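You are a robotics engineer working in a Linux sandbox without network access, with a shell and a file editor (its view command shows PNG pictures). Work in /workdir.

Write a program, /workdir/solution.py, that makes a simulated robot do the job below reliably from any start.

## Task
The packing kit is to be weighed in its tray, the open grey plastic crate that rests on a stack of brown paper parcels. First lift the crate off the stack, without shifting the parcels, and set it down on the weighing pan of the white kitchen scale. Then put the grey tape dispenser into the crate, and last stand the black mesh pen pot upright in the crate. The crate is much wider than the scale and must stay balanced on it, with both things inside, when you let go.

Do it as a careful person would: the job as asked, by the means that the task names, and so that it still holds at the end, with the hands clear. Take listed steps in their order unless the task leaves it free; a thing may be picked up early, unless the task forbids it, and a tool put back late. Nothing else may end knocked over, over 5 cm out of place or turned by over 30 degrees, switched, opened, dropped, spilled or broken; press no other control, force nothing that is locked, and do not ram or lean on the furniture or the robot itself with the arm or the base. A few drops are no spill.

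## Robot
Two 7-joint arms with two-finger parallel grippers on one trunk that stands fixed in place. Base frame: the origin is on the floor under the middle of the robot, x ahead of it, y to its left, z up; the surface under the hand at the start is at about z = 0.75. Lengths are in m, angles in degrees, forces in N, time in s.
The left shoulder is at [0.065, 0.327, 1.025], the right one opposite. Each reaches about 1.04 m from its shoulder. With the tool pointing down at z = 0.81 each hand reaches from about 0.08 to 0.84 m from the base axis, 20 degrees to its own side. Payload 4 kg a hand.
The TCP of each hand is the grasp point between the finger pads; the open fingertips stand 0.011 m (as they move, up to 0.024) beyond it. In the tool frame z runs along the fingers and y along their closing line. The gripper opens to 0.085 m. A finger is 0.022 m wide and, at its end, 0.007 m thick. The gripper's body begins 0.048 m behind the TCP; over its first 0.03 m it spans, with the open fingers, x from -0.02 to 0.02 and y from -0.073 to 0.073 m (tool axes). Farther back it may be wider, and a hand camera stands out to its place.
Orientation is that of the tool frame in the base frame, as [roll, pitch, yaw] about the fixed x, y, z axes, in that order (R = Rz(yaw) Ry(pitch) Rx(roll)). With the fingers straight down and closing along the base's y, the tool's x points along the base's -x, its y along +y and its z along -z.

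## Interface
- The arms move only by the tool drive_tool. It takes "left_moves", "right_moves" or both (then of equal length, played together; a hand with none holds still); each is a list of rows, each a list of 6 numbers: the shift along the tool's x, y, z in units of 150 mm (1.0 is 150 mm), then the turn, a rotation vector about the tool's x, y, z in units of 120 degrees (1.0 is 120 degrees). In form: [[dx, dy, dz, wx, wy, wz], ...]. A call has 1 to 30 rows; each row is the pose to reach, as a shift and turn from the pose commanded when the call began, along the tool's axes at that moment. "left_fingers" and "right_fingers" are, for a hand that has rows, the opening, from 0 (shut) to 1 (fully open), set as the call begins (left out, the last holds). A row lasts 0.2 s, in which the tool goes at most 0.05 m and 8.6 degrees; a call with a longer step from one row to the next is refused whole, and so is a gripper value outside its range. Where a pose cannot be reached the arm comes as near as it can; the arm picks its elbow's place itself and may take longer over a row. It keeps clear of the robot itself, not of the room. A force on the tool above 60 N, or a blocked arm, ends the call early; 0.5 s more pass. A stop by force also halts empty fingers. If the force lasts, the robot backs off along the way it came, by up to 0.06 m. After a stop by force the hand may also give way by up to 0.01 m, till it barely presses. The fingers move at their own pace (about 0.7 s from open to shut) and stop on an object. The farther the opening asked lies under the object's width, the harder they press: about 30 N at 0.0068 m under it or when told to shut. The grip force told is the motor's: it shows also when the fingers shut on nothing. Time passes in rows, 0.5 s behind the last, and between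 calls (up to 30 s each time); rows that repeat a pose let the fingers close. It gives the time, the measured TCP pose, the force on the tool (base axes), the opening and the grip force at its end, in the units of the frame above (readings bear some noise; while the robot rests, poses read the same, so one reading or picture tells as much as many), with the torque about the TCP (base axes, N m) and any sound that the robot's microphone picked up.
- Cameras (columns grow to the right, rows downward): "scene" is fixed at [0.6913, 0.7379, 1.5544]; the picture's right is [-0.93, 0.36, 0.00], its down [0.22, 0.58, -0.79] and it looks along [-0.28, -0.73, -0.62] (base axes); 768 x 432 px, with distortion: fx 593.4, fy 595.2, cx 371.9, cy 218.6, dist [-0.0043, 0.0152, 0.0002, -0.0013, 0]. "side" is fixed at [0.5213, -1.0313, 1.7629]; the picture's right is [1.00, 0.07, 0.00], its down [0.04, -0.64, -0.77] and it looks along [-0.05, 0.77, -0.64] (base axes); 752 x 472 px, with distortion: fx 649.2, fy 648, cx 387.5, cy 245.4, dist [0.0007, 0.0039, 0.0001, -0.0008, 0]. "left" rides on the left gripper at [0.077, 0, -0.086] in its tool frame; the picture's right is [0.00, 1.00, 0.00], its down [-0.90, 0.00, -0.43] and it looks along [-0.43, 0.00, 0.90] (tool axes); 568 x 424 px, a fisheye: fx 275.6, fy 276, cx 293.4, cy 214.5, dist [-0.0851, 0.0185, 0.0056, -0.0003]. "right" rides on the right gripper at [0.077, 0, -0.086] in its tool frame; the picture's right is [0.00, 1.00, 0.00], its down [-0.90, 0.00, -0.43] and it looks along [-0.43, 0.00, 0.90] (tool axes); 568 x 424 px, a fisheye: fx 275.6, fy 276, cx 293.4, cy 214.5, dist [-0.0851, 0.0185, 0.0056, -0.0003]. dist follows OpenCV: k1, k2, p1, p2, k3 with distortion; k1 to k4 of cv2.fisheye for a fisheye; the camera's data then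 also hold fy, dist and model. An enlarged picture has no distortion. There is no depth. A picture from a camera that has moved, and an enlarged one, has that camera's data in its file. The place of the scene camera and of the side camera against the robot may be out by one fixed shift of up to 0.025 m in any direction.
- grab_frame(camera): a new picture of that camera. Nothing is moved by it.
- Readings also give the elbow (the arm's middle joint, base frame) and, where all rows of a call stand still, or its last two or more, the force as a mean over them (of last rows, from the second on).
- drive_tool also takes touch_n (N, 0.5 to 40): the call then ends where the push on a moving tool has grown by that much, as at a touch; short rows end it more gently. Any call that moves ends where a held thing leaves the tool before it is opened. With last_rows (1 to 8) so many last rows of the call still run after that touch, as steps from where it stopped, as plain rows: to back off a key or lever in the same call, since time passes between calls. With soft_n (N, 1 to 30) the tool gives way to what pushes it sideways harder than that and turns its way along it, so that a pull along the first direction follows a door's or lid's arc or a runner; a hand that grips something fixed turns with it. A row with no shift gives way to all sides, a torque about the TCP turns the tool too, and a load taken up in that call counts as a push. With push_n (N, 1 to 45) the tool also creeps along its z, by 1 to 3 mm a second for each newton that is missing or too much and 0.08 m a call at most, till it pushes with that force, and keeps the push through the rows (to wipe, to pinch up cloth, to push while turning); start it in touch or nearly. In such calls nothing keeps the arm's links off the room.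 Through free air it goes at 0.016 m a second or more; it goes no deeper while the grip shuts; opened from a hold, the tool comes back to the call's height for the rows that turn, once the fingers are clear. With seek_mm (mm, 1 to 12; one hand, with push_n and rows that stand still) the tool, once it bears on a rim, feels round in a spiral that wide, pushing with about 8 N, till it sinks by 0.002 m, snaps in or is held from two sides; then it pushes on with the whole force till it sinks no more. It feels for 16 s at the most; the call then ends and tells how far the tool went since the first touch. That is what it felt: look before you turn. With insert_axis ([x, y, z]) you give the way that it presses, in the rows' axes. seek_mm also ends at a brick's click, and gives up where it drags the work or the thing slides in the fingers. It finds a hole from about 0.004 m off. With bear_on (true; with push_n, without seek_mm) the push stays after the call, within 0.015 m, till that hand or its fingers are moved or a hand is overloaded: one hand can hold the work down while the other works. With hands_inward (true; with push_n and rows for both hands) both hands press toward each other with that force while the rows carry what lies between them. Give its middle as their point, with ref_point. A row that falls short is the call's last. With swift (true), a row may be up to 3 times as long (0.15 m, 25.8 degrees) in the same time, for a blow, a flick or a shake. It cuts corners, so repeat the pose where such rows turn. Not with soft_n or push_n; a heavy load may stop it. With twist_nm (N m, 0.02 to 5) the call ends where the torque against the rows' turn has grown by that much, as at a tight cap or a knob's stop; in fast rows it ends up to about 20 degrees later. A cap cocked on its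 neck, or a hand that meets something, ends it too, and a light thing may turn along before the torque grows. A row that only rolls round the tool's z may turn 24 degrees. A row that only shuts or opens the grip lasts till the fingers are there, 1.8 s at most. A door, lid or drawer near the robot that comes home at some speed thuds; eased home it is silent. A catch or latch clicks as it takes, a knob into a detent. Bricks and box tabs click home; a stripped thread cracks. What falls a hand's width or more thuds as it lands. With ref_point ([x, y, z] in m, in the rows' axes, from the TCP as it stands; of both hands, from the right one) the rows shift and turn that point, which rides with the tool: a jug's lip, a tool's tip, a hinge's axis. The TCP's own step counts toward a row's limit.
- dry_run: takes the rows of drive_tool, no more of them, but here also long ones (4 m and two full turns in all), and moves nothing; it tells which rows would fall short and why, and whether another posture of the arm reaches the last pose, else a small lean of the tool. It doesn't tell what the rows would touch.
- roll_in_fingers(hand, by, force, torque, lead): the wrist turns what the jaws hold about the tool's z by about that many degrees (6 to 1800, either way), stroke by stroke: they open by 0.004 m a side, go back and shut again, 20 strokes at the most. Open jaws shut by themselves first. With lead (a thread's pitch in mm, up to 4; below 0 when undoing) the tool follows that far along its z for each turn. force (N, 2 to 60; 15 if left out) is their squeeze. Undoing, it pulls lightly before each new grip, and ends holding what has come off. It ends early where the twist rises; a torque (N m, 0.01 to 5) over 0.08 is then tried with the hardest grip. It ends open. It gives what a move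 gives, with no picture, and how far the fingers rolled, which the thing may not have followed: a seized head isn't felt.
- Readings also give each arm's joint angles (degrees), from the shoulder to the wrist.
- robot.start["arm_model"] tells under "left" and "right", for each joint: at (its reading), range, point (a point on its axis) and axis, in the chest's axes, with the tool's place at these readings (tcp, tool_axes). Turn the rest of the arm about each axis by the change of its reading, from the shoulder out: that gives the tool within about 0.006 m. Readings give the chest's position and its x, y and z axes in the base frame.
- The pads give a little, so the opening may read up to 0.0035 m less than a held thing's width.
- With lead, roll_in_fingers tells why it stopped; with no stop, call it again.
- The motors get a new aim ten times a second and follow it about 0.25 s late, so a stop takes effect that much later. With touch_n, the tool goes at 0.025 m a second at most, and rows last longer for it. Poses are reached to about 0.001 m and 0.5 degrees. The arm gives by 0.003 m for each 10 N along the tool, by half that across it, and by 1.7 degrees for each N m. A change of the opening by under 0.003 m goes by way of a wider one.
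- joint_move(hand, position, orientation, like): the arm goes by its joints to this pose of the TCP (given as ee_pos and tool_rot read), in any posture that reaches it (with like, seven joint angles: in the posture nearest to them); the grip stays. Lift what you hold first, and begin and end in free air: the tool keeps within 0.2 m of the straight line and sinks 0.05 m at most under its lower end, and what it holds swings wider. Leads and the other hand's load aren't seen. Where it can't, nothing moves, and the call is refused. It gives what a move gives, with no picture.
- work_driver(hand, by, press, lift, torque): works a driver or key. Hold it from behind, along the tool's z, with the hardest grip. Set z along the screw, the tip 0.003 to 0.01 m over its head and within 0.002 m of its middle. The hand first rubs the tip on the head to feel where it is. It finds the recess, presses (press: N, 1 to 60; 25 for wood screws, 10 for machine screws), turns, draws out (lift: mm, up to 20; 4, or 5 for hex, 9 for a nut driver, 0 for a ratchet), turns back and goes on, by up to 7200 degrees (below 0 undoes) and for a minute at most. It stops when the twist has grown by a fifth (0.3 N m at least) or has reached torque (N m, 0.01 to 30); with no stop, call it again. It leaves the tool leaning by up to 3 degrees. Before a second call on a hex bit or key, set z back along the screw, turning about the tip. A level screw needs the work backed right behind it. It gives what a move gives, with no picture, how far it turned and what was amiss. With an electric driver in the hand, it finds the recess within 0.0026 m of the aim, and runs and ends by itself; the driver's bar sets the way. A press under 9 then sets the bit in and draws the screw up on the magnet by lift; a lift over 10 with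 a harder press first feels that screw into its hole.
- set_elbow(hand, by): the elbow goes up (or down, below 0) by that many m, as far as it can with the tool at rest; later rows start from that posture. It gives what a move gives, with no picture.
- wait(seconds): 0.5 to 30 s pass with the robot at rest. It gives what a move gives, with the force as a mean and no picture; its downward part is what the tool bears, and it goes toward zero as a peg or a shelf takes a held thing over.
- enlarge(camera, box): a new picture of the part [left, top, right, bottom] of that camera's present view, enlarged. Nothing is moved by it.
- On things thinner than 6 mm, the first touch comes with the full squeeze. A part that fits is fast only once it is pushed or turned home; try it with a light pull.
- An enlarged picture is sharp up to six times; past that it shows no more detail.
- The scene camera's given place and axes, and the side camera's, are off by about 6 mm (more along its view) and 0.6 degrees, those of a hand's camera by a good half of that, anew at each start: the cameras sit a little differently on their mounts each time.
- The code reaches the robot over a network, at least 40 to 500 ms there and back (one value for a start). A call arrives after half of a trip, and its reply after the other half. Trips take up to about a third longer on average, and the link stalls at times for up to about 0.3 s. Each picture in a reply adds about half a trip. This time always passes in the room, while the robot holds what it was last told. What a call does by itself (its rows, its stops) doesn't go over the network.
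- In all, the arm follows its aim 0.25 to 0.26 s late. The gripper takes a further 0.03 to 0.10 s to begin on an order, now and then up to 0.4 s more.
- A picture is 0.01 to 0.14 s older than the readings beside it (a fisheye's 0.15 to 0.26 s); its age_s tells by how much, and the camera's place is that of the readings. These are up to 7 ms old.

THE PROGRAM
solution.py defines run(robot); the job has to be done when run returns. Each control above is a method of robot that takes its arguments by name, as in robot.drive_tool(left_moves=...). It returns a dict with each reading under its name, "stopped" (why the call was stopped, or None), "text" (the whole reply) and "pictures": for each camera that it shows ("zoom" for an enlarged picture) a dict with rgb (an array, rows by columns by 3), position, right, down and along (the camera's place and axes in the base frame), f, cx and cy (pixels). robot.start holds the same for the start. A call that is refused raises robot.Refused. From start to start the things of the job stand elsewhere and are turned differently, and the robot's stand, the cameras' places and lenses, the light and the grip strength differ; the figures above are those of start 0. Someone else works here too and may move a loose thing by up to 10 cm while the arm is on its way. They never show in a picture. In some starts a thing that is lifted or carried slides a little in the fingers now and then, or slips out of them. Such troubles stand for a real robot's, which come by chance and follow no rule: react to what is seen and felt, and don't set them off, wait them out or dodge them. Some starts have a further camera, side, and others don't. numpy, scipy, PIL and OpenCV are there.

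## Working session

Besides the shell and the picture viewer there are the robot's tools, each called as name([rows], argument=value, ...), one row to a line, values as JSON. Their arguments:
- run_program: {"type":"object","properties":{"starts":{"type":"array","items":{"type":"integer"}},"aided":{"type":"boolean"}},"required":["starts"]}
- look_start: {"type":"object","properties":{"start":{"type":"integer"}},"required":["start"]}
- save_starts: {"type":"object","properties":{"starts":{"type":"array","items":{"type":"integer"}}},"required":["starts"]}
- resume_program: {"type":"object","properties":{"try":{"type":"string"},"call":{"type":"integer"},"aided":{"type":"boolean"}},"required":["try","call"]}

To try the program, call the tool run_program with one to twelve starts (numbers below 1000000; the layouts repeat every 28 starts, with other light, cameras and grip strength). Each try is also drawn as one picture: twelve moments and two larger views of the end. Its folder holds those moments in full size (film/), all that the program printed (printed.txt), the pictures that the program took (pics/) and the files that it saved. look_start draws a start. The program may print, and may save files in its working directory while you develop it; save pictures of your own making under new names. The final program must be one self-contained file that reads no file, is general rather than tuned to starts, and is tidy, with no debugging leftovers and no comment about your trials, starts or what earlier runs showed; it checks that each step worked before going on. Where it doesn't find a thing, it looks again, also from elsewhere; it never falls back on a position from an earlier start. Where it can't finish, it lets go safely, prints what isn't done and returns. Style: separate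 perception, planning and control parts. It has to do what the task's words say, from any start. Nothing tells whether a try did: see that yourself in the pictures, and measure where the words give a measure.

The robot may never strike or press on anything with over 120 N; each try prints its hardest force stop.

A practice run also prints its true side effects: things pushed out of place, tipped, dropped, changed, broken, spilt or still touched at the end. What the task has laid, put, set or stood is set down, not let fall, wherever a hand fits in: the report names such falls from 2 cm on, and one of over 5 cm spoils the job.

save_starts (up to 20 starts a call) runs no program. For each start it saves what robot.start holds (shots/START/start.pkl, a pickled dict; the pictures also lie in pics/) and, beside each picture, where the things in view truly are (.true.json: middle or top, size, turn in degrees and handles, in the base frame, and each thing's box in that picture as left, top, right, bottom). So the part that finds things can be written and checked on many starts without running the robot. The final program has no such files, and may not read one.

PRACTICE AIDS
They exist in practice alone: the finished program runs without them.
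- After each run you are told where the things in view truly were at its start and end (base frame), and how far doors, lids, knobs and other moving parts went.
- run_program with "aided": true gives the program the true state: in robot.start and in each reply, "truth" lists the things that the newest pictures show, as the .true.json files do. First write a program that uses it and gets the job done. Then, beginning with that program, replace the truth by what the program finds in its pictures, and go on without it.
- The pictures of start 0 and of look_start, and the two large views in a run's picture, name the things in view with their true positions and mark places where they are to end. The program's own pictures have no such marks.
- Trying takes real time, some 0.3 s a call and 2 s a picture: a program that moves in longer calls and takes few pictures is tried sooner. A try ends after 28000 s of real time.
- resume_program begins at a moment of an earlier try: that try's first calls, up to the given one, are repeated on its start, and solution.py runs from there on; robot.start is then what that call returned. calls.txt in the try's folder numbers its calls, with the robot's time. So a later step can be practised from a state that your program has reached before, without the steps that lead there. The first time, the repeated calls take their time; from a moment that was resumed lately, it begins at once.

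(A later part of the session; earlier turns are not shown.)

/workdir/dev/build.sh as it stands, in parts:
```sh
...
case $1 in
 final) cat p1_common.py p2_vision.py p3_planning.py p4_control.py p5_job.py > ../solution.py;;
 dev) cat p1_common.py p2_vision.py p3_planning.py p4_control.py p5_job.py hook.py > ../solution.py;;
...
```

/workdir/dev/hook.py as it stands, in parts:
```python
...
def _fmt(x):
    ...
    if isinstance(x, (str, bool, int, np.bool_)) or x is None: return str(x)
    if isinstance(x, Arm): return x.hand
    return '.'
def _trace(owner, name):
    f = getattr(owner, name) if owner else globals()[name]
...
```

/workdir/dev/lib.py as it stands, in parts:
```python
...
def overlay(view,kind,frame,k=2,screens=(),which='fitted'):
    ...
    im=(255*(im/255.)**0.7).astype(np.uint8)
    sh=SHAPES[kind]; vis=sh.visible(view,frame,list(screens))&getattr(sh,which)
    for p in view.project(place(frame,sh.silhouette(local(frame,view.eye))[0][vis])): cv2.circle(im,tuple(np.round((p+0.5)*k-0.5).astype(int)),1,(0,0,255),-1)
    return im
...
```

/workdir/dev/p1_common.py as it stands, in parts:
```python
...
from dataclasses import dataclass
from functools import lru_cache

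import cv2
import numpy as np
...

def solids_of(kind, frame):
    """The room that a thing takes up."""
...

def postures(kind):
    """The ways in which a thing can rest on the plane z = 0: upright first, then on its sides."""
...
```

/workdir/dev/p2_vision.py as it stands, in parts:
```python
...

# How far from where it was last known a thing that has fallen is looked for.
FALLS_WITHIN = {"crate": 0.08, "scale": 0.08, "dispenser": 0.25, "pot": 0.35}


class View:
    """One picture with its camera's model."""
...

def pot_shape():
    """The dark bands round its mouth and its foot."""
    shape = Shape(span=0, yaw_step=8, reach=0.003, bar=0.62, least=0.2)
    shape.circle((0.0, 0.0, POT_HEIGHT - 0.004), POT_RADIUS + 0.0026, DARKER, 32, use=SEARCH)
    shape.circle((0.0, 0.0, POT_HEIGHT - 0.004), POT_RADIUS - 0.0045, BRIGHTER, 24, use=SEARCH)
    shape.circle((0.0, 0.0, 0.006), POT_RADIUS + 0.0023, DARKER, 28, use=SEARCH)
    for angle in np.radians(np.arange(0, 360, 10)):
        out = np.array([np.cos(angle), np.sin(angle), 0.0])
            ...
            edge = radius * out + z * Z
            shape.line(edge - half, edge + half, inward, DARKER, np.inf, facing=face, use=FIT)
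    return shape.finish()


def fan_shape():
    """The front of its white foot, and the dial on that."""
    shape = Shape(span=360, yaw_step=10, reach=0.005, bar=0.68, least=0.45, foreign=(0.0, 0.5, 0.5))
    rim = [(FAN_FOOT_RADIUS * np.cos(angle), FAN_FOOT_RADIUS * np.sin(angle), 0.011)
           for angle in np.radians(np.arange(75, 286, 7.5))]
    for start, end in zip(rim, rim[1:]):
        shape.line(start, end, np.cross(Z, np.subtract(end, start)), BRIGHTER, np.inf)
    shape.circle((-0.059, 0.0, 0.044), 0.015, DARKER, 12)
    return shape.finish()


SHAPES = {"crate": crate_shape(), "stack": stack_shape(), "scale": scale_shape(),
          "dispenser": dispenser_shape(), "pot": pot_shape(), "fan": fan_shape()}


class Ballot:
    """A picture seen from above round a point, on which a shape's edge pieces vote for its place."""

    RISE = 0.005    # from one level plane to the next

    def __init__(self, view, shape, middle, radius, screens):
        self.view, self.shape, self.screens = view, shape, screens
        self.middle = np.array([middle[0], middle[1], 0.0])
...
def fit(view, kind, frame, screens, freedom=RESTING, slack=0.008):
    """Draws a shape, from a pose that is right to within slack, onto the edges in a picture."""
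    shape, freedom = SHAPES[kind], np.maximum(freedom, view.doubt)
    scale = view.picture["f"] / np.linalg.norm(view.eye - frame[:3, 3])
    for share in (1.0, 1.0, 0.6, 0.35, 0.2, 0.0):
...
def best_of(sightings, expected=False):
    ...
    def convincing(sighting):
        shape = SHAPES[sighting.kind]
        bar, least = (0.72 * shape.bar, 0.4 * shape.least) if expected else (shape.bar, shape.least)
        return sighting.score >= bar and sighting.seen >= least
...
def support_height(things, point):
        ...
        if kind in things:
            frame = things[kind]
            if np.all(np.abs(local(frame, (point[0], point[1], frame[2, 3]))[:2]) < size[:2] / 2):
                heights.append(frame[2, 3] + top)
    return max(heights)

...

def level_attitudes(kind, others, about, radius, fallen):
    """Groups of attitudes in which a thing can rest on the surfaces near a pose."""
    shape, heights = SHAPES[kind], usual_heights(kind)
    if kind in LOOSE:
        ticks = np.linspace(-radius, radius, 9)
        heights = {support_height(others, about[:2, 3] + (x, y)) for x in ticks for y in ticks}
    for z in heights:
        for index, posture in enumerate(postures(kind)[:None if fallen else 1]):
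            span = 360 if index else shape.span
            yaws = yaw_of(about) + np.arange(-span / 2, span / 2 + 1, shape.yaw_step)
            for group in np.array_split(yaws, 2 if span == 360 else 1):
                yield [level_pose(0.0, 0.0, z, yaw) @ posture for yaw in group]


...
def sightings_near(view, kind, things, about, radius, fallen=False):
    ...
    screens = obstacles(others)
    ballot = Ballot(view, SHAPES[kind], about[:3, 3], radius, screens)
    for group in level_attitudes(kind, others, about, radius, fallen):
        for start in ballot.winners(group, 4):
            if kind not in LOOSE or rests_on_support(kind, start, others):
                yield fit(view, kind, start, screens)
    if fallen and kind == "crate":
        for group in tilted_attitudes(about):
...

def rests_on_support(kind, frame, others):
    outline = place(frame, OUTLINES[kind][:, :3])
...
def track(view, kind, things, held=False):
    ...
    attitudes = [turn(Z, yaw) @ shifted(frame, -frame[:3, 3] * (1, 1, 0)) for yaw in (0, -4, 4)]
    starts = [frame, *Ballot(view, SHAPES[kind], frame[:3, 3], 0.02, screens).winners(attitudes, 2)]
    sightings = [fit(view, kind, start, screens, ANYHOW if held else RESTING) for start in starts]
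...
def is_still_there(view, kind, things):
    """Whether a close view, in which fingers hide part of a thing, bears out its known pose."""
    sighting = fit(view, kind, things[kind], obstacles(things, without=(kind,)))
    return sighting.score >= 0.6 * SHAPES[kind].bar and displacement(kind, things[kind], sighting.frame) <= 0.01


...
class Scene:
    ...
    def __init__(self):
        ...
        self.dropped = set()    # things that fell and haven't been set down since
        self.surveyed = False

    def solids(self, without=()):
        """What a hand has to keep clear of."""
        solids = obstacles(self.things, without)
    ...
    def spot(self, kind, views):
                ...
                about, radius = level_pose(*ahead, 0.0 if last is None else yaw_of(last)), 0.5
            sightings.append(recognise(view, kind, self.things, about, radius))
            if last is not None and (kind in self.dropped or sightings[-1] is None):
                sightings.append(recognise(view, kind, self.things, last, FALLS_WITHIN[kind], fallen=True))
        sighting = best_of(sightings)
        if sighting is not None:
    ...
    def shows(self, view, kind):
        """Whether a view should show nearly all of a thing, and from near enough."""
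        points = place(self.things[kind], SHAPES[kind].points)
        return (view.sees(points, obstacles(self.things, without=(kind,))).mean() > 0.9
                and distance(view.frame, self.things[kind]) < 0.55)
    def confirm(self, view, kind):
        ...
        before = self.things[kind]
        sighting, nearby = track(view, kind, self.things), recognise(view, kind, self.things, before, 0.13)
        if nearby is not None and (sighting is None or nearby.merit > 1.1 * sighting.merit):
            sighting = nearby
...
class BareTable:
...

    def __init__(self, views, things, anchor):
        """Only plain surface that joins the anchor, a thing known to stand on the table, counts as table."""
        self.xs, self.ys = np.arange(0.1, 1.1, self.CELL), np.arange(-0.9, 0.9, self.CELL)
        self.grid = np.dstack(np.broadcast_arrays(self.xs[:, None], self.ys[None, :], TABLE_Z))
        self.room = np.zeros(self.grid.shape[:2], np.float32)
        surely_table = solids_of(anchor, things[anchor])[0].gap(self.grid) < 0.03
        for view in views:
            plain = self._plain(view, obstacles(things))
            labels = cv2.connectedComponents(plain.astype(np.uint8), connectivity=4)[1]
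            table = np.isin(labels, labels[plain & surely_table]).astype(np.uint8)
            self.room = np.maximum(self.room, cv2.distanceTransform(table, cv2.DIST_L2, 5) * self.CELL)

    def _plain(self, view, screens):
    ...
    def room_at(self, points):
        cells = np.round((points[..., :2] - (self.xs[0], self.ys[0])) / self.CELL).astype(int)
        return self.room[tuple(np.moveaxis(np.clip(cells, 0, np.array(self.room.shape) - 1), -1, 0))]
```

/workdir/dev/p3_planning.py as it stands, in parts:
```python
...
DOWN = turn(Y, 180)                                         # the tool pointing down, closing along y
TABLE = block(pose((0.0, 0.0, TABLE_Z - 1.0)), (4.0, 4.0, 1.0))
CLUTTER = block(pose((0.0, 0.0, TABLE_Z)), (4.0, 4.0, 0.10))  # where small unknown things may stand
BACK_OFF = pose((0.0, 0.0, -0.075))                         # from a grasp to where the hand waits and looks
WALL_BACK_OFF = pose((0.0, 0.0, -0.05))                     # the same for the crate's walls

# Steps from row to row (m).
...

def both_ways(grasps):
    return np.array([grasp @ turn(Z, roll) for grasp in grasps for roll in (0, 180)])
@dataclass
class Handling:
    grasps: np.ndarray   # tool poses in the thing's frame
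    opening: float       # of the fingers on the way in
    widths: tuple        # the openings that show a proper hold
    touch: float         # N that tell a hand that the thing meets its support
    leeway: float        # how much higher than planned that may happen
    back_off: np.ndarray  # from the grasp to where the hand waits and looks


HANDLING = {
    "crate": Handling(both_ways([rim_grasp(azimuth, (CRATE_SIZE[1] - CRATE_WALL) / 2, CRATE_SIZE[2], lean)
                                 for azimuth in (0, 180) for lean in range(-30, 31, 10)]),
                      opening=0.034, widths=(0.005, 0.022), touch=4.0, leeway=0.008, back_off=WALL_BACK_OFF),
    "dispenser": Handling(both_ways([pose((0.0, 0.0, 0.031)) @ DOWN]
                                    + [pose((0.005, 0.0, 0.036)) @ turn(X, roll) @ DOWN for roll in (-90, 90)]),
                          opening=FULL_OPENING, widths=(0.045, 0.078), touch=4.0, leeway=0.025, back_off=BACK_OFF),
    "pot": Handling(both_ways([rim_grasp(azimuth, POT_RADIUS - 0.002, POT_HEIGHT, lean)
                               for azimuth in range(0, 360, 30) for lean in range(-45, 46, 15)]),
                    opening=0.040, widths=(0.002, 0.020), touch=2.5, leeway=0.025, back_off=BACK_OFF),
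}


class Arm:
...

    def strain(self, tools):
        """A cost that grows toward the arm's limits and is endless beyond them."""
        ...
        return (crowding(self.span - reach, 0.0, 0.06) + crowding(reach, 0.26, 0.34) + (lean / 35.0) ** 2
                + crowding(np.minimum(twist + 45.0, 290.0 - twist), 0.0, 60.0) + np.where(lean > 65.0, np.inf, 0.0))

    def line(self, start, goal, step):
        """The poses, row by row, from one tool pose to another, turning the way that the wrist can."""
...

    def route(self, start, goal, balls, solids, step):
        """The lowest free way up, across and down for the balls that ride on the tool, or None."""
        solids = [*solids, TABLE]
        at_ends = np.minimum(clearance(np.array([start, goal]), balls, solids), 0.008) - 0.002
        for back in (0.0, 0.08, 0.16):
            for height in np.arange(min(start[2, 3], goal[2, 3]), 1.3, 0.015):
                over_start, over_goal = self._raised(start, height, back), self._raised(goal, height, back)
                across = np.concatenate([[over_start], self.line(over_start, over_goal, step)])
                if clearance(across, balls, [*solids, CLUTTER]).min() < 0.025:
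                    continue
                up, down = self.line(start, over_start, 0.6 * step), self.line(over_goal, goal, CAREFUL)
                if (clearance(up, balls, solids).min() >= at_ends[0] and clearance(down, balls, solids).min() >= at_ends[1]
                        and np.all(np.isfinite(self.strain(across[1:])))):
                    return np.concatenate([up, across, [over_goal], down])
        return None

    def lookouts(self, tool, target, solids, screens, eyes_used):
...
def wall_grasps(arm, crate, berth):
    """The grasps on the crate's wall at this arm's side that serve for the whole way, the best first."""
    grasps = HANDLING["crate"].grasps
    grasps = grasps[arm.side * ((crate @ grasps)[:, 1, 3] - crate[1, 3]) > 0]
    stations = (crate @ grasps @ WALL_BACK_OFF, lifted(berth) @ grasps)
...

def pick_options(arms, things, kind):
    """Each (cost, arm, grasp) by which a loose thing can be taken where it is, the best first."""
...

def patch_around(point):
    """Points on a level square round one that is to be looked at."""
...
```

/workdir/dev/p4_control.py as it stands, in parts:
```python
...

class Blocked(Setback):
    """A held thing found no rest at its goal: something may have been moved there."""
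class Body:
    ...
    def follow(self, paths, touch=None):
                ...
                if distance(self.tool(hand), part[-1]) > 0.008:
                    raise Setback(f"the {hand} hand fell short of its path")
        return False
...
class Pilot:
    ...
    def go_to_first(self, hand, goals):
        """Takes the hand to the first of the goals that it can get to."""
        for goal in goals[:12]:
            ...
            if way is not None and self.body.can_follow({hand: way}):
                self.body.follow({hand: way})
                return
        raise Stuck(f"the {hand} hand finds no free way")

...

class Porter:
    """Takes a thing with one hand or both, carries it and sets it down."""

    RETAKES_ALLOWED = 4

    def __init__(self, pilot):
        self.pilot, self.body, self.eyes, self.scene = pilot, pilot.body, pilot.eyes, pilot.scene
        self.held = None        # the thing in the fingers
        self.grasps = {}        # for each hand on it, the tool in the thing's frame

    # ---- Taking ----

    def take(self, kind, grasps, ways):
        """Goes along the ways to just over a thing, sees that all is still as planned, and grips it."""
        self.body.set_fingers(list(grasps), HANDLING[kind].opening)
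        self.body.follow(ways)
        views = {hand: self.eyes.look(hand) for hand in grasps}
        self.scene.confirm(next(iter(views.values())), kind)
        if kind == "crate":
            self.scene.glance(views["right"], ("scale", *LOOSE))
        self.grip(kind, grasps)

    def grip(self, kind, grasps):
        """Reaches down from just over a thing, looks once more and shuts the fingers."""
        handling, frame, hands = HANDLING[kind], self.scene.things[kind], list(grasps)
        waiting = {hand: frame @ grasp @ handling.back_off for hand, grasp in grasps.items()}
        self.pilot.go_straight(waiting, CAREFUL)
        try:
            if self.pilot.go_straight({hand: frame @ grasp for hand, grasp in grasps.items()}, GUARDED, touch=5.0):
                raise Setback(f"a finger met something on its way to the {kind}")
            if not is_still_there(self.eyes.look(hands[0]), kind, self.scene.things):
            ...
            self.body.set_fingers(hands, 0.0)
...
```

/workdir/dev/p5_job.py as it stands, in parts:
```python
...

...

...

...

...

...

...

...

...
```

View /workdir/dev/s1.png

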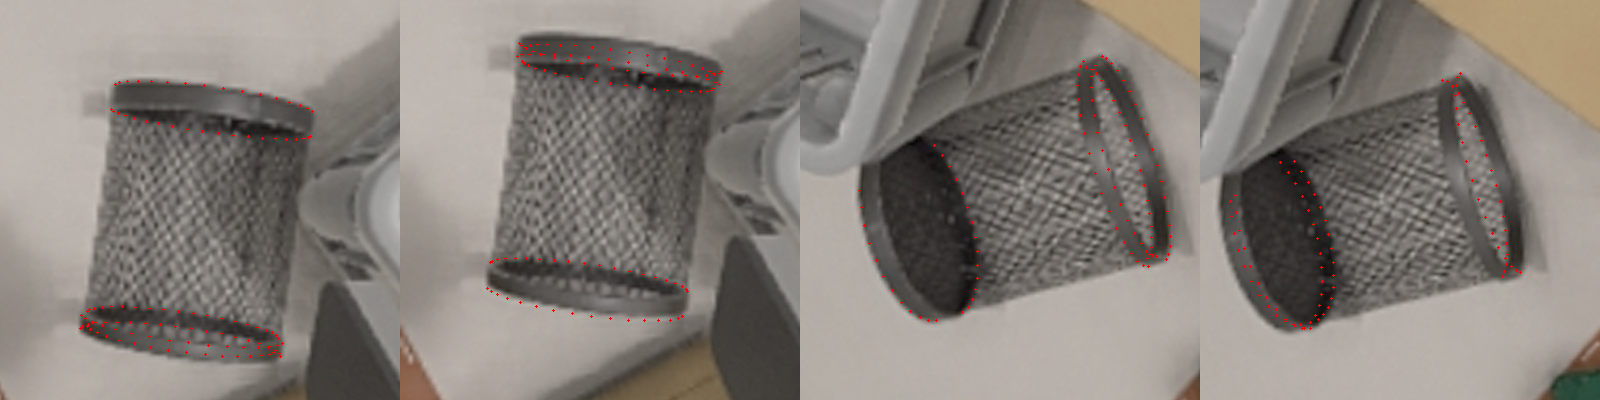

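```bash
cd /workdir; cp -r dev /tmp/dev_backup2; python3 - <<'E'
exec(open('/workdir/dev/ed.py').read())
edit('p1_common.py',[
('''def postures(kind):''','''def is_lying(frame):
    return tilt_of(frame) > 45.0


def postures(kind):'''),
])
edit('p2_vision.py',[
('''

# How far from where it was last known a thing that has fallen is looked for.
FALLS_WITHIN = {"crate": 0.08, "scale": 0.08, "dispenser": 0.25, "pot": 0.35}
''','''
CRATE_FALLS_WITHIN = 0.08   # m from where it was held
'''),
('''def pot_shape():
    """The dark bands round its mouth and its foot."""
    shape = Shape(span=0, yaw_step=8, reach=0.003, bar=0.62, least=0.2)
    shape.circle((0.0, 0.0, POT_HEIGHT - 0.004), POT_RADIUS + 0.0026, DARKER, 32, use=SEARCH)
    shape.circle((0.0, 0.0, POT_HEIGHT - 0.004), POT_RADIUS - 0.0045, BRIGHTER, 24, use=SEARCH)
    shape.circle((0.0, 0.0, 0.006), POT_RADIUS + 0.0023, DARKER, 28, use=SEARCH)
    for angle''','''def add_pot_bands(shape):
    """The edges of the dark bands round the pot's mouth and its foot."""
    for angle'''),
('''            shape.line(edge - half, edge + half, inward, DARKER, np.inf, facing=face, use=FIT)
    return shape.finish()
''','''            shape.line(edge - half, edge + half, inward, DARKER, np.inf, facing=face, use=FIT)


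def pot_shape():
    shape = Shape(span=0, yaw_step=8, reach=0.003, bar=0.62, least=0.2)
    add_pot_bands(shape)
    shape.circle((0.0, 0.0, POT_HEIGHT - 0.004), POT_RADIUS + 0.0026, DARKER, 32, use=SEARCH)
    shape.circle((0.0, 0.0, POT_HEIGHT - 0.004), POT_RADIUS - 0.0045, BRIGHTER, 24, use=SEARCH)
    shape.circle((0.0, 0.0, 0.006), POT_RADIUS + 0.0023, DARKER, 28, use=SEARCH)
    return shape.finish()


def lying_pot_shape():
    """With its -x up: the bands, and the two flanks of the mesh."""
    shape = Shape(span=360, yaw_step=7.5, reach=0.004, bar=0.58, least=0.22)
    add_pot_bands(shape)
    for side in (Y, -Y):
        shape.line(0.016 * Z, 0.082 * Z, -side, DARKER, 0.007, bulge=POT_RADIUS - 0.001)
    for angle in np.radians(np.arange(120, 241, 20)):
        out = np.array([np.cos(angle), np.sin(angle), 0.0])
        half = 0.002 * np.cross(Z, out)
        for z, inward in ((0.0, Z), (0.009, -Z), (0.090, Z), (POT_HEIGHT, -Z)):
            edge = POT_RADIUS * out + z * Z
            shape.line(edge - half, edge + half, inward, DARKER, np.inf, use=SEARCH)
    return shape.finish()
'''),
('''"pot": pot_shape(), "fan": fan_shape()}
''','''"pot": pot_shape(), "fan": fan_shape()}
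LYING_SHAPES = {"dispenser": dispenser_shape(), "pot": lying_pot_shape()}


def shape_of(kind, frame):
    return LYING_SHAPES[kind] if kind in LOOSE and is_lying(frame) else SHAPES[kind]
'''),
('''    shape, freedom = SHAPES[kind], np.maximum(freedom, view.doubt)
''','''    shape, freedom = shape_of(kind, frame), np.maximum(ANYHOW if is_lying(frame) else freedom, view.doubt)
'''),
('''        shape = SHAPES[sighting.kind]
''','''        shape = shape_of(sighting.kind, sighting.frame)
'''),
('''def level_attitudes(kind, others, about, radius, fallen):
    """Groups of attitudes in which a thing can rest on the surfaces near a pose."""
    shape, heights = SHAPES[kind], usual_heights(kind)
''','''def level_attitudes(kind, posture, others, about, radius):
    """Groups of attitudes in which a thing can rest, in a posture, on the surfaces near a pose."""
    shape, heights = shape_of(kind, posture), usual_heights(kind)
'''),
('''    for z in heights:
        for index, posture in enumerate(postures(kind)[:None if fallen else 1]):
            span = 360 if index else shape.span
            yaws = yaw_of(about) + np.arange(-span / 2, span / 2 + 1, shape.yaw_step)
            for group in np.array_split(yaws, 2 if span == 360 else 1):
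                yield [level_pose(0.0, 0.0, z, yaw) @ posture for yaw in group]
''','''    yaws = yaw_of(about) + np.arange(-shape.span / 2, shape.span / 2 + 1, shape.yaw_step)
    for z in heights:
        for group in np.array_split(yaws, 2 if shape.span == 360 else 1):
            yield [level_pose(0.0, 0.0, z, yaw) @ posture for yaw in group]
'''),
('''    ballot = Ballot(view, SHAPES[kind], about[:3, 3], radius, screens)
    for group in level_attitudes(kind, others, about, radius, fallen):
        for start in ballot.winners(group, 4):
            if kind not in LOOSE or rests_on_support(kind, start, others):
                yield fit(view, kind, start, screens)
''','''    for posture in postures(kind)[:None if fallen else 1]:
        ballot = Ballot(view, shape_of(kind, posture), about[:3, 3], radius, screens)
        for group in level_attitudes(kind, posture, others, about, radius):
            starts = (start for start in ballot.winners(group, 40) if kind not in LOOSE or rests(kind, start, others))
            for start in islice(starts, 4):
                yield fit(view, kind, start, screens)
'''),
('def rests_on_support(kind, frame, others):','def rests(kind, frame, others):\n    """Whether a thing at this pose would rest on the surface under it."""'),
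('*Ballot(view, SHAPES[kind], frame[:3, 3], 0.02, screens)','*Ballot(view, shape_of(kind, frame), frame[:3, 3], 0.02, screens)'),
('''    sighting = fit(view, kind, things[kind], obstacles(things, without=(kind,)))
    return sighting.score >= 0.6 * SHAPES[kind].bar and displacement(kind, things[kind], sighting.frame) <= 0.01
''','''    frame = things[kind]
    sighting = fit(view, kind, frame, obstacles(things, without=(kind,)))
    return sighting.score >= 0.6 * shape_of(kind, frame).bar and displacement(kind, frame, sighting.frame) <= 0.01
'''),
('''        self.surveyed = False

    def solids''','''        self.surveyed = False
        self.clutter = CLUTTER  # where unknown things may be in the way of a carried one

    def solids'''),
('''            sightings.append(recognise(view, kind, self.things, about, radius))
            if last is not None and (kind in self.dropped or sightings[-1] is None):
                sightings.append(recognise(view, kind, self.things, last, FALLS_WITHIN[kind], fallen=True))
''','''            sightings.append(recognise(view, kind, self.things, about, radius, kind in LOOSE and last is not None))
            if kind == "crate" and last is not None:
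                sightings.append(recognise(view, kind, self.things, last, CRATE_FALLS_WITHIN, fallen=True))
'''),
('''        points = place(self.things[kind], SHAPES[kind].points)
''','''        points = place(self.things[kind], shape_of(kind, self.things[kind]).points)
'''),
('''        sighting, nearby = track(view, kind, self.things), recognise(view, kind, self.things, before, 0.13)
''','''        sighting = track(view, kind, self.things)
        nearby = recognise(view, kind, self.things, before, 0.13, fallen=is_lying(before))
'''),
('''    def __init__(self, views, things, anchor):
        """Only plain surface that joins the anchor, a thing known to stand on the table, counts as table."""
''','''    def __init__(self, views, things, kind, anchor):
        """The place of the thing that is to be moved counts, and plain surface that joins the anchor."""
'''),
('''        self.room = np.zeros(self.grid.shape[:2], np.float32)
        surely_table = solids_of(anchor, things[anchor])[0].gap(self.grid) < 0.03
        for view in views:
            plain = self._plain(view, obstacles(things))
            labels = cv2.connectedComponents(plain.astype(np.uint8), connectivity=4)[1]
            table = np.isin(labels, labels[plain & surely_table]).astype(np.uint8)
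            self.room = np.maximum(self.room, cv2.distanceTransform(table, cv2.DIST_L2, 5) * self.CELL)
''','''        bare, by_anchor = (solids_of(name, things[name])[0].gap(self.grid) < gap
                           for name, gap in ((kind, 0.02), (anchor, 0.035)))
        for view in views:
            plain = self._plain(view, obstacles(things))
            labels = cv2.connectedComponents(plain.astype(np.uint8), connectivity=4)[1]
            bare |= np.isin(labels, labels[plain & by_anchor])
        self.room = cv2.distanceTransform(bare.astype(np.uint8), cv2.DIST_L2, 5) * self.CELL
'''),
('''np.array(self.room.shape) - 1), -1, 0))]
''','''np.array(self.room.shape) - 1), -1, 0))]

    def gap(self, points):
        """How far points stay from whatever may stand where the table isn't seen to be bare."""
        return np.maximum(CLUTTER.gap(points), self.room_at(points) + 2 * self.CELL)
'''),
])
edit('p1_common.py',[('from functools import lru_cache\n','from functools import lru_cache\nfrom itertools import islice, product\n'),
('''def solids_of(kind, frame):''','''TABLE = block(pose((0.0, 0.0, TABLE_Z - 1.0)), (4.0, 4.0, 1.0))
CLUTTER = block(pose((0.0, 0.0, TABLE_Z)), (4.0, 4.0, 0.10))    # where small unknown things may stand


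def solids_of(kind, frame):''')])
edit('p3_planning.py',[
('''TABLE = block(pose((0.0, 0.0, TABLE_Z - 1.0)), (4.0, 4.0, 1.0))
CLUTTER = block(pose((0.0, 0.0, TABLE_Z)), (4.0, 4.0, 0.10))  # where small unknown things may stand
''',''),
('''def both_ways(grasps):''','''def girth_grasp(azimuth, height, lean):
    """The tool with the lying pot's whole width between its fingers."""
    return pose(height * Z) @ turn(Z, azimuth) @ turn(Y, 90 + lean) @ pose((0.0, 0.0, -0.003))


def both_ways(grasps):'''),
('''class Handling:
    grasps: np.ndarray   # tool poses in the thing's frame
    opening: float       # of the fingers on the way in
    widths: tuple        # the openings that show a proper hold
    touch: float         # N that tell a hand that the thing meets its support
    leeway: float        # how much higher than planned that may happen
    back_off: np.ndarray  # from the grasp to where the hand waits and looks


HANDLING = {
    "crate": Handling(both_ways([rim_grasp(azimuth, (CRATE_SIZE[1] - CRATE_WALL) / 2, CRATE_SIZE[2], lean)
                                 for azimuth in (0, 180) for lean in range(-30, 31, 10)]),
                      opening=0.034, widths=(0.005, 0.022), touch=4.0, leeway=0.008, back_off=WALL_BACK_OFF),
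    "dispenser": Handling(both_ways([pose((0.0, 0.0, 0.031)) @ DOWN]
                                    + [pose((0.005, 0.0, 0.036)) @ turn(X, roll) @ DOWN for roll in (-90, 90)]),
                          opening=FULL_OPENING, widths=(0.045, 0.078), touch=4.0, leeway=0.025, back_off=BACK_OFF),
    "pot": Handling(both_ways([rim_grasp(azimuth, POT_RADIUS - 0.002, POT_HEIGHT, lean)
                               for azimuth in range(0, 360, 30) for lean in range(-45, 46, 15)]),
                    opening=0.040, widths=(0.002, 0.020), touch=2.5, leeway=0.025, back_off=BACK_OFF),
}
''','''class Hold:
    """A way of holding a thing."""
    kind: str
    grasps: np.ndarray      # tool poses in the thing's frame
    opening: float          # of the fingers on the way in
    widths: tuple           # the openings that show a proper hold
    touch: float            # N that tell a hand that the thing meets its support
    leeway: float           # how much higher than planned that may happen
    back_off: np.ndarray    # from the grasp to where the hand waits and looks


BY_THE_WALLS = Hold("crate", both_ways([rim_grasp(azimuth, (CRATE_SIZE[1] - CRATE_WALL) / 2, CRATE_SIZE[2], lean)
                                        for azimuth in (0, 180) for lean in range(-30, 31, 10)]),
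                    opening=0.034, widths=(0.005, 0.022), touch=4.0, leeway=0.008, back_off=WALL_BACK_OFF)
BY_THE_BODY = Hold("dispenser", both_ways([pose((0.0, 0.0, 0.031)) @ DOWN]
                                          + [pose((0.005, 0.0, 0.036)) @ turn(X, roll) @ DOWN for roll in (-90, 90)]),
                   opening=FULL_OPENING, widths=(0.045, 0.078), touch=4.0, leeway=0.025, back_off=BACK_OFF)
BY_THE_RIM = Hold("pot", both_ways([rim_grasp(azimuth, POT_RADIUS - 0.002, POT_HEIGHT, lean)
                                    for azimuth in range(0, 360, 30) for lean in range(-45, 46, 15)]),
                  opening=0.040, widths=(0.002, 0.020), touch=2.5, leeway=0.025, back_off=BACK_OFF)
BY_THE_GIRTH = Hold("pot", both_ways([girth_grasp(azimuth, height, lean) for azimuth in range(-30, 31, 15)
                                      for height in (0.03, 0.05, 0.07) for lean in (-15, 0, 15)]),
                    opening=FULL_OPENING, widths=(0.068, 0.083), touch=2.5, leeway=0.025, back_off=BACK_OFF)
USUAL_HOLD = {"dispenser": BY_THE_BODY, "pot": BY_THE_RIM}
'''),
('''    def strain(self, tools):''','''    def _bend(self, tools):
        """The angle between the tool and the forearm, with the elbow at its highest."""
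        wrists = self._wrists(tools)
        reach, outward = np.linalg.norm(wrists, axis=-1, keepdims=True), unit(wrists)
        along = np.clip((self.forearm ** 2 + reach ** 2 - self.upper_arm ** 2) / (2 * self.forearm * reach), -1.0, 1.0)
        forearms = along * outward - np.sqrt(1.0 - along ** 2) * unit(Z - outward[..., 2:] * outward)
        return np.degrees(np.arccos(np.clip(np.sum(forearms * tools[..., :3, 2], axis=-1), -1.0, 1.0)))

    def strain(self, tools):'''),
('''                + crowding(np.minimum(twist + 45.0, 290.0 - twist), 0.0, 60.0) + np.where(lean > 65.0, np.inf, 0.0))
''','''                + crowding(np.minimum(twist + 45.0, 290.0 - twist), 0.0, 60.0) + np.where(lean > 65.0, np.inf, 0.0)
                + crowding(110.0 - self._bend(tools), 0.0, 12.0))
'''),
('''    def route(self, start, goal, balls, solids, step):
        """The lowest free way up, across and down for the balls that ride on the tool, or None."""
        solids = [*solids, TABLE]
        at_ends = np.minimum(clearance(np.array([start, goal]), balls, solids), 0.008) - 0.002
        for back in (0.0, 0.08, 0.16):
            for height in np.arange(min(start[2, 3], goal[2, 3]), 1.3, 0.015):
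                over_start, over_goal = self._raised(start, height, back), self._raised(goal, height, back)
                across = np.concatenate([[over_start], self.line(over_start, over_goal, step)])
                if clearance(across, balls, [*solids, CLUTTER]).min() < 0.025:
                    continue
                up, down = self.line(start, over_start, 0.6 * step), self.line(over_goal, goal, CAREFUL)
                if (clearance(up, balls, solids).min() >= at_ends[0] and clearance(down, balls, solids).min() >= at_ends[1]
                        and np.all(np.isfinite(self.strain(across[1:])))):
                    return np.concatenate([up, across, [over_goal], down])
        return None
''','''    def route(self, start, goal, balls, solids, step, clutter=CLUTTER):
        """The lowest and straightest free way up, across and down for the balls that ride on the tool, or None."""
        def room(tools, *more):
            return clearance(np.asarray(tools), balls, [*solids, TABLE, *more]).min()

        @lru_cache(None)
        def turning_point(end, height, back):
            tool = self._raised((start, goal)[end], height, back)
            return tool if room([tool], clutter) >= 0.025 else None

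        heights, backs = np.arange(min(start[2, 3], goal[2, 3]), 1.3, 0.015), (0.0, 0.06, 0.15)
        for height, *back in sorted(product(heights, backs, backs), key=lambda way: np.dot(way, (1.0, 0.5, 0.5))):
            over_start, over_goal = (turning_point(end, height, back[end]) for end in (0, 1))
            if over_start is None or over_goal is None:
                continue
            across = self.line(over_start, over_goal, step)
            if room(across, clutter) < 0.025 or np.isinf(self.strain(across)).any():
                continue
            up, down = self.line(start, over_start, 0.6 * step), self.line(over_goal, goal, CAREFUL)
            if all(room(leg) >= min(room([end]), 0.008) - 0.002 for leg, end in ((up, start), (down, goal))):
                return np.concatenate([up, [over_start], across, [over_goal], down])
        return None
'''),
('''    grasps = HANDLING["crate"].grasps
''','''    grasps = BY_THE_WALLS.grasps
'''),
])
s=open('/workdir/dev/p3_planning.py').read()
a=s.index('def pick_options('); b=s.index('def patch_around(')
s=s[:a]+'''def pick_options(arms, things, hold):
    """Each (cost, arm, grasp) by which a loose thing can be taken where it is, the best first."""
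    solids, options = obstacles(things, without=(hold.kind,)), []
    for arm in arms:
        costs = arm.grasp_costs(things[hold.kind] @ hold.grasps, hold.opening, solids)
        options += [(costs[index], arm, hold.grasps[index]) for index in ranked(costs)]
    return sorted(options, key=lambda option: option[0])


def is_in_the_way(arms, things, kind, berth):
    """Whether a loose thing lies in the crate's berth, or so near that it couldn't be taken from there."""
    if is_in_crate(things, kind):
        return False
    options = pick_options(arms, {**things, "crate": berth}, USUAL_HOLD[kind])
    return clearance(things[kind], OUTLINES[kind], [footprint(berth)]) < 0.02 or not options or options[0][0] > 5.0


def setting_attitudes(things, hold):
    """The ways to set a loose thing down. Of the lying ones, only a pot held by its rim can be stood up."""
    frame, posture = things[hold.kind], np.eye(4)
    if is_lying(frame) and hold is not BY_THE_RIM:
        posture = max(postures(hold.kind), key=lambda lying: lying[2, :3] @ frame[2, :3])
    return [turn(Z, yaw) @ posture for yaw in range(0, 360, 15 if hold.kind == "dispenser" else 30)]


def best_spots(frames, costs):
    order = ranked(costs)[:900]
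    return frames[order], costs[order]


def middles_of(kind, frames):
    return place(frames, OUTLINES[kind][:, :3]).mean(axis=-2)


def spots_in_crate(things, hold):
    """Places on the crate's floor with their costs: best over the pan, each thing toward its own end."""
    crate, kind = things["crate"], hold.kind
    wanted = place(things["scale"], PAN_MIDDLE) + {"dispenser": -0.04, "pot": 0.06}[kind] * Y
    floor = list(product(np.arange(-0.105, 0.11, 0.015), np.arange(-0.135, 0.14, 0.015), [CRATE_FLOOR]))
    frames = arrayed(setting_attitudes(things, hold), place(crate, floor))
    around = solids_of("crate", crate)[1:] + obstacles(things, without=(kind, "crate", "scale"))
    return best_spots(frames, np.linalg.norm((middles_of(kind, frames) - wanted)[:, :2], axis=1) / 0.03
                      + crowding(clearance(frames, OUTLINES[kind], around), 0.012, 0.03))


def spots_on_table(arms, things, hold, berth, bare, within):
    """Places on the bare table near a thing, out of the crate's way and easy to take it from, with their costs."""
    kind, points = hold.kind, bare.points(0.05)
    here = middles_of(kind, things[kind])
    frames = arrayed(setting_attitudes(things, hold), points[np.linalg.norm((points - here)[:, :2], axis=1) < within])
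    room = bare.room_at(place(frames, OUTLINES[kind][:, :3])).min(axis=1)
    frames, room = frames[room > 0.012], room[room > 0.012]
    around = [*obstacles(things, without=(kind,)), footprint(berth)]
    costs = (np.linalg.norm(middles_of(kind, frames) - here, axis=1) / 0.1 + crowding(room, 0.012, 0.03)
             + crowding(clearance(frames, OUTLINES[kind], around), 0.035, 0.06))
    if hold is BY_THE_GIRTH:
        pinches = BY_THE_RIM.grasps[(postures(kind)[1] @ BY_THE_RIM.grasps)[:, 2, 2] < -0.7]
        costs += np.min([arm.grasp_costs(frames @ pinch, BY_THE_RIM.opening, around)
                         for arm in arms for pinch in pinches], axis=0)
    return best_spots(frames, costs)


@dataclass
class Transfer:
    """A way for one hand to move a loose thing."""
    arm: Arm
    hold: Hold
    grasp: np.ndarray    # the tool in the thing's frame
    spot: np.ndarray     # where the thing is to rest
    cost: float


def laden_way(arm, hold, grasp, start, spot, solids, clutter):
    """The tool's way with a loose thing to just over a spot on the table, or over the crate's rim; or None."""
    load = OUTLINES[hold.kind].copy()
    load[:, :3] = local(grasp, load[:, :3])
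    on_table = place(spot, OUTLINES[hold.kind][:, :3])[:, 2].min() < TABLE_Z + 0.01
    return arm.route(start, shifted(spot, (0.03 if on_table else 0.125) * Z) @ grasp,
                     np.vstack([hand_balls(hold.opening), load]), solids, LADEN, clutter)


def plan_transfers(arms, tools, scene, hold, spots, tried, kept_free=()):
    """Ways to take a loose thing to one of the spots: the best first, low ones and untried ones by choice."""
    (frames, spot_costs), frame = spots, scene.things[hold.kind]
    solids, plans = scene.solids(without=(hold.kind,)), []
    for pick_cost, arm, grasp in pick_options(arms, scene.things, hold)[:30] if len(frames) else []:
        taking, setting = arm.heading(frame @ grasp), arm.heading(frames @ grasp)
        costs = (pick_cost + spot_costs + arm.grasp_costs(frames @ grasp, hold.opening, [*solids, *kept_free])
                 + np.abs(setting - taking) / 120.0 + abs(taking - arm.heading(tools[arm.hand])) / 240.0
                 + 2.0 * sum(angle_between(frame @ grasp, tool) < 25.0 for tool in tried))
        plans += [Transfer(arm, hold, grasp, frames[index], costs[index]) for index in ranked(costs)[:1]]
    plans = sorted(plans, key=lambda plan: plan.cost)[:8]
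    for plan in plans:
        way = laden_way(plan.arm, hold, plan.grasp, frame @ plan.grasp, plan.spot, solids, scene.clutter)
        plan.cost += np.inf if way is None else (way @ np.linalg.inv(plan.grasp))[:, 2, 3].max() / 0.03
    return [plans[index] for index in ranked(np.array([plan.cost for plan in plans]))]


'''+s[b:]
open('/workdir/dev/p3_planning.py','w').write(s)

s=open('/workdir/dev/p4_control.py').read()
a=s.index('class Porter:')
s=s[:a]+'''class Porter:
    """Takes a thing with one hand or both, carries it and sets it down."""

    TRIES_ALLOWED = 4

    def __init__(self, pilot):
        self.pilot, self.body, self.eyes, self.scene = pilot, pilot.body, pilot.eyes, pilot.scene
        self.hold = None        # on the thing in the fingers
        self.grasps = {}        # for each hand on it, the tool in the thing's frame

    # ---- Taking ----

    def take(self, hold, grasps, ways):
        """Goes along the ways to just over a thing, sees that all is still as planned, and grips it."""
        self.body.set_fingers(list(grasps), hold.opening)
        self.body.follow(ways)
        views = {hand: self.eyes.look(hand) for hand in grasps}
        self.scene.confirm(next(iter(views.values())), hold.kind)
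        if hold.kind == "crate":
            self.scene.glance(views["right"], ("scale", *LOOSE))
        self.grip(hold, grasps)

    def grip(self, hold, grasps):
        """Reaches down from just over a thing, looks once more and shuts the fingers."""
        kind, frame, hands = hold.kind, self.scene.things[hold.kind], list(grasps)
        waiting = {hand: frame @ grasp @ hold.back_off for hand, grasp in grasps.items()}
        self.pilot.go_straight(waiting, CAREFUL)
        try:
            if self.pilot.go_straight({hand: frame @ grasp for hand, grasp in grasps.items()}, GUARDED, touch=5.0):
                raise Setback(f"a finger met something on its way to the {kind}")
            if not is_still_there(self.eyes.look(hands[0]), kind, self.scene.things):
                raise Setback(f"the {kind} isn't between the fingers")
            self.body.set_fingers(hands, 0.0)
            if self.holding(hold, hands) != hands:
                raise Setback(f"the fingers got no proper hold on the {kind}")
        except Setback:
            self.body.set_fingers(hands, hold.opening)
            self.pilot.go_straight(waiting, CAREFUL)
            raise
        self.hold = hold
        self.grasps.update({hand: np.linalg.inv(frame) @ self.body.tool(hand) for hand in hands})

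    def holding(self, hold, hands):
        """Those of the hands whose fingers are as far apart as they are in this hold."""
        least, most = hold.widths
        return [hand for hand in hands if least <= self.body.opening(hand) <= most]

    def retake_crate(self, hand):
        """Takes hold again with the hand that has lost the crate, while the other one keeps its wall up."""
        print(f"The crate has slipped from the {hand} hand, which takes hold again.")
        things, keeper = self.scene.things, OTHER[hand]
        self.open_and_back_off([hand], self.hold.opening)
        del self.grasps[hand]
        sighting = best_of([recognise(self.eyes.look(side), "crate", things, things["crate"], CRATE_FALLS_WITHIN,
                                      fallen=True) for side in HANDS])
        if sighting is None:
            raise Slip("it isn't seen how the crate hangs")
        crate = things["crate"] = sighting.frame
        squared = pose(self.body.tool(keeper)[:3, 3], (crate @ self.grasps[keeper])[:3, :3])
        self.pilot.go_straight({keeper: squared}, GUARDED)
        self.grasps[keeper] = np.linalg.inv(crate) @ self.body.tool(keeper)
        self.grip(self.hold, {hand: wall_grasps(self.pilot.arms[hand], crate, crate)[0]})

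    # ---- Carrying ----

    def held_pose(self):
        hand, grasp = next(iter(self.grasps.items()))
        return self.body.tool(hand) @ np.linalg.inv(grasp)

    def carry(self, frames, touch=None):
        """Takes the held thing through these poses. With touch (N), tells whether a touch ended that early."""
        try:
            touched = self.body.follow({hand: frames @ grasp for hand, grasp in self.grasps.items()}, touch)
        finally:
            self.scene.things[self.hold.kind] = self.held_pose()
        if len(self.holding(self.hold, self.grasps)) < len(self.grasps):
            raise Slip(f"the fingers have lost their hold on the {self.hold.kind}")
        return touched

    def carry_straight(self, goal, step):
        self.carry(thing_line(self.held_pose(), goal, step))

    def bring_thing(self, goal):
        (hand, grasp), = self.grasps.items()
        way = laden_way(self.pilot.arms[hand], self.hold, grasp, self.body.tool(hand), goal,
                        self.pilot.solids_round(hand, without=(self.hold.kind,)), self.scene.clutter)
        if way is None:
            raise Setback(f"there is no free way for the {self.hold.kind}")
        self.carry(way @ np.linalg.inv(grasp))

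    def regard_crate(self):
        """Sees how the crate hangs in the fingers, in which it may have slid, and that the scale is still there."""
        view = self.eyes.look("right")
        sighting = track(view, "crate", self.scene.things, held=True)
        if sighting is not None:
            self.scene.things["crate"] = sighting.frame
            self.grasps = {hand: np.linalg.inv(sighting.frame) @ self.body.tool(hand) for hand in HANDS}
        self.scene.glance(view, ["scale"])

    def bring_crate(self, goal):
        """Lifts the crate clear and carries it over its goal, with a look before each stretch."""
        start = lifted(self.held_pose())
        self.carry_straight(start, GUARDED)
        for share, step in ((0.5, LADEN), (1.0, LADEN), (1.0, CAREFUL)):
            self.regard_crate()
            self.carry_straight(part_way(start, over(goal, start[2, 3]), share), step)

    # ---- Setting down ----

    def lower(self, goal):
        """Lowers the held thing toward a goal, and tells whether something has taken its weight."""
        for _ in range(4):
            here = self.held_pose()
            close = over(goal, min(here[2, 3], goal[2, 3] + 0.025))
            path = [*thing_line(here, close, GUARDED), *thing_line(close, shifted(goal, -0.015 * Z), CREEPING)]
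            if not self.carry(np.array(path), self.hold.touch):
                break
            for _ in range(4):
                load = self.body.weigh(self.grasps)
                if load < 0.5:
                    return True
                self.carry_straight(shifted(self.held_pose(), -(0.0005 + 0.0003 * load) * Z), CREEPING)
        return False

    def set_down(self, goal):
        """Brings the held thing to a goal, and lets go once it rests there."""
        kind = self.hold.kind
        for _ in range(2):
            (self.bring_crate if kind == "crate" else self.bring_thing)(goal)
            above = self.held_pose()
            if self.lower(goal) and self.held_pose()[2, 3] - goal[2, 3] < self.hold.leeway:
                self.let_go(list(self.grasps))
                self.scene.things[kind] = goal
                self.scene.dropped.discard(kind)
                return
            self.carry_straight(above, CAREFUL)
        raise Blocked(f"the {kind} didn't come to rest where it should")

    def deliver(self, goal, home):
        """Sets the held thing down at its goal; failing that, back at its home."""
        for tries_left in reversed(range(self.TRIES_ALLOWED)):
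            try:
                return self.set_down(goal)
            except Slip:
                holding = self.holding(self.hold, self.grasps)
                if self.hold.kind != "crate" or len(holding) != 1 or not tries_left:
                    raise
                self.retake_crate(OTHER[holding[0]])
            except Setback as setback:
                if self.hold is None:
                    raise
                if not (isinstance(setback, FellShort) and tries_left):
                    self.set_down(home)
                    raise

    def open_and_back_off(self, hands, opening):
        self.body.set_fingers(hands, opening)
        self.pilot.go_straight({hand: self.body.tool(hand) @ self.hold.back_off for hand in hands}, CAREFUL)

    def let_go(self, hands):
        try:
            self.open_and_back_off(hands, min(max(map(self.body.opening, hands)) + 0.02, FULL_OPENING))
        finally:
            self.hold, self.grasps = None, {}

    def abandon(self):
        """Leaves the hands empty after a setback. What they still hold is lowered first, till it rests."""
        if self.hold is None:
            return
        kind, hands = self.hold.kind, list(self.grasps)
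        self.grasps = {hand: self.grasps[hand] for hand in self.holding(self.hold, hands)}
        if self.grasps:
            with suppress(Setback):
                self.lower(shifted(self.held_pose(), -0.3 * Z))
        self.scene.dropped.add(kind)
        self.scene.lose(kind)
        self.let_go(hands)


'''
open('/workdir/dev/p4_control.py','w').write(s)
edit('p4_control.py',[
('''class Blocked(Setback):''','''class FellShort(Setback):
    """An arm came to one of its limits on the way."""


class Blocked(Setback):'''),
('raise Setback(f"the {hand} hand fell short','raise FellShort(f"the {hand} hand fell short'),
('''        """Takes the hand to the first of the goals that it can get to."""''','''        """Takes the hand to the first of the goals that it can get to, or as near to that as it comes."""'''),
('''                self.body.follow({hand: way})
                return
''','''                with suppress(FellShort):
                    self.body.follow({hand: way})
                return
'''),
])
s=open('/workdir/dev/p5_job.py').read()
a=s.index('    def set_aside('); b=s.index('    # ---- The whole ----')
s=s[:a]+'''    def set_aside(self, kind, berth):
        """Moves a thing to a near place on the bare table, from which it can be taken with the crate in its berth."""
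        print(f"The {kind} is set aside first.")
        frame, eyes_used = self.things[kind], []
        holds = [USUAL_HOLD[kind], *([BY_THE_GIRTH] if kind == "pot" and is_lying(frame) else [])]
        # The black pot is best kept on the ground on which it was seen.
        same_ground = "pot" if kind == "pot" and support_height(self.things, frame[:3, 3]) == TABLE_Z else "scale"
        for within, anchor in ((0.2, same_ground), (0.25, same_ground), (0.35, "scale"), (0.6, "scale")):
            if within < 0.3:
                point = place(frame, 0.03 * Z)
            else:
                point = next_place_to_search(self.eyes.views, [*self.scene.solids(), footprint(berth)], frame[:3, 3])
            view = self.pilot.look_at(point, eyes_used=eyes_used)
            eyes_used.append(view.eye)
            self.scene.glance(view, [kind])
            bare = self.scene.clutter = BareTable(self.eyes.views, self.things, kind, anchor)
            for hold in holds:
                spots = spots_on_table(self.arms.values(), self.things, hold, berth, bare, within)
                if self.transfer(hold, spots, [footprint(berth)]):
                    return
        raise Stuck(f"there is no way to set the {kind} aside")

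    def pack(self, kind):
        hold = USUAL_HOLD[kind]
        if not self.transfer(hold, spots_in_crate(self.things, hold)):
            self.set_aside(kind, self.things["crate"])

    def transfer(self, hold, spots, kept_free=()):
        """Takes a loose thing to the best of the spots that it can get to. Tells whether there was one."""
        kind, tools = hold.kind, {hand: self.body.tool(hand) for hand in HANDS}
        for plan in plan_transfers(self.arms.values(), tools, self.scene, hold, spots, self.tried, kept_free):
            hand = plan.arm.hand
            self.pilot.rest(OTHER[hand])
            taking, setting = self.things[kind] @ plan.grasp, plan.spot @ plan.grasp
            way = self.pilot.way_to(hand, taking @ hold.back_off, hold.opening)
            onward = laden_way(plan.arm, hold, plan.grasp, taking, plan.spot,
                               self.pilot.solids_round(hand, without=(kind,)), self.scene.clutter)
            if way is None or onward is None:
                continue
            if self.body.can_follow(*({hand: np.array(leg)} for leg in (way, [taking], onward, [setting]))):
                self.tried.append(taking)
                self.porter.take(hold, {hand: plan.grasp}, {hand: way})
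                self.porter.deliver(plan.spot, home=self.things[kind])
                self.tried.clear()
                self.scene.confirm(self.eyes.look(hand), kind)
                return True
        return False

'''+s[b:]
open('/workdir/dev/p5_job.py','w').write(s)
edit('p5_job.py',[
('''        self.porter = Porter(self.pilot)
''','''        self.porter = Porter(self.pilot)
        self.tried = []     # the tool poses of the grasps that came to nothing
'''),
('self.porter.take("crate", *','self.porter.take(BY_THE_WALLS, *'),
('crate, handling = self.things["crate"], HANDLING["crate"]','crate, hold = self.things["crate"], BY_THE_WALLS'),
('crate @ grasp @ handling.back_off','crate @ grasp @ hold.back_off'),
('hand_balls(handling.opening), self.scene.solids()','hand_balls(hold.opening), self.scene.solids()'),
('''                    for kind in set(LOOSE) - {self.porter.held}:
''','''                    for kind in LOOSE:
'''),
])
edit('hook.py',[("    if isinstance(x, Arm): return x.hand\n","    if isinstance(x, Arm): return x.hand\n    if isinstance(x, Hold): return x.kind + ('-girth' if x is BY_THE_GIRTH else '')\n")])
E
grep -n "HANDLING\|\.held\b\|FALLS_WITHIN" dev/p*.py; dev/build.sh dev
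cat > dev/t_lying.py <<'E'
exec(open('/workdir/dev/lib.py').read())
d,kind,a,b=sys.argv[1],sys.argv[2],int(sys.argv[3]),int(sys.argv[4])
name={'pot':'pen pot','dispenser':'tape dispenser'}[kind]; ims=[]; c=None
for v in run_views(d,upto=b):
    if name in v.truth: c=v.truth[name]
    if v.call<a: continue
    T={**truth(int(d.split('start')[1])),**v.known}; T.pop(kind,None)
    t=time.time(); S=list(sightings_near(v,kind,T,level_pose(*(v.eye+0.15*v.frame[:3,2])),0.5,True))
    S=[s for s in S if s.seen>=shape_of(kind,s.frame).least]
    off=lambda s: np.linalg.norm(middles_of(kind,s.frame)-c['centre'])
    g=max([s for s in S if off(s)<0.02],key=lambda s:s.merit,default=None); w=max([s for s in S if off(s)>=0.02],key=lambda s:s.score,default=None)
    f=lambda s: s and f"{s.score:.2f}/{s.seen:.2f} t{tilt_of(s.frame):.0f} off {off(s)*1000:.0f}"
    print(v.call,'tilt',c['tilt'],'dist',round(np.linalg.norm(v.eye-c['centre']),2),'in view',bool(v.sees(np.array([c['centre']]),obstacles(T))[0]),'| good',f(g),'| bad',f(w),f"{time.time()-t:.0f}s")
    if g: ims.append(crop(v,kind,g.frame,300,span=0.09))
if ims: cv2.imwrite('/workdir/dev/s1.png',tile(ims[:10],5))
E
python3 - <<'E'
exec(open('/workdir/dev/ed.py').read())
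edit('lib.py',[("sh=SHAPES[kind]; vis=sh.visible(view,frame,list(screens))&getattr(sh,which)\n        pts","sh=shape_of(kind,frame); vis=sh.visible(view,frame,list(screens))&getattr(sh,which)\n        pts")])
E
python3 dev/t_lying.py 012_start9 pot 110 120; python3 dev/t_lying.py 012_start25 pot 40 70
```

```text
dev/p2_vision.py:17:CRATE_FALLS_WITHIN = 0.08   # m from where it was held
dev/p2_vision.py:602:                sightings.append(recognise(view, kind, self.things, last, CRATE_FALLS_WITHIN, fallen=True))
dev/p4_control.py:221:        sighting = best_of([recognise(self.eyes.look(side), "crate", things, things["crate"], CRATE_FALLS_WITHIN,
1920 ../solution.py
114 tilt 90 dist 0.35 in view True | good 0.79/0.42 t91 off 5 | bad 0.58/0.27 t100 off 156 5s
117 tilt 90 dist 0.36 in view True | good 0.81/0.39 t90 off 2 | bad None 4s
42 tilt 84 dist 0.46 in view False | good None | bad 0.60/0.25 t85 off 60 3s
45 tilt 84 dist 0.42 in view True | good 0.42/0.23 t91 off 16 | bad None 4s
50 tilt 84 dist 0.74 in view False | good None | bad None 4s
55 tilt 84 dist 0.42 in view True | good None | bad None 3s
58 tilt 84 dist 0.48 in view True | good None | bad 0.44/0.23 t89 off 201 4s
63 tilt 84 dist 0.74 in view False | good None | bad None 4s
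68 tilt 84 dist 0.54 in view True | good None | bad 0.58/0.31 t77 off 337 3s
```

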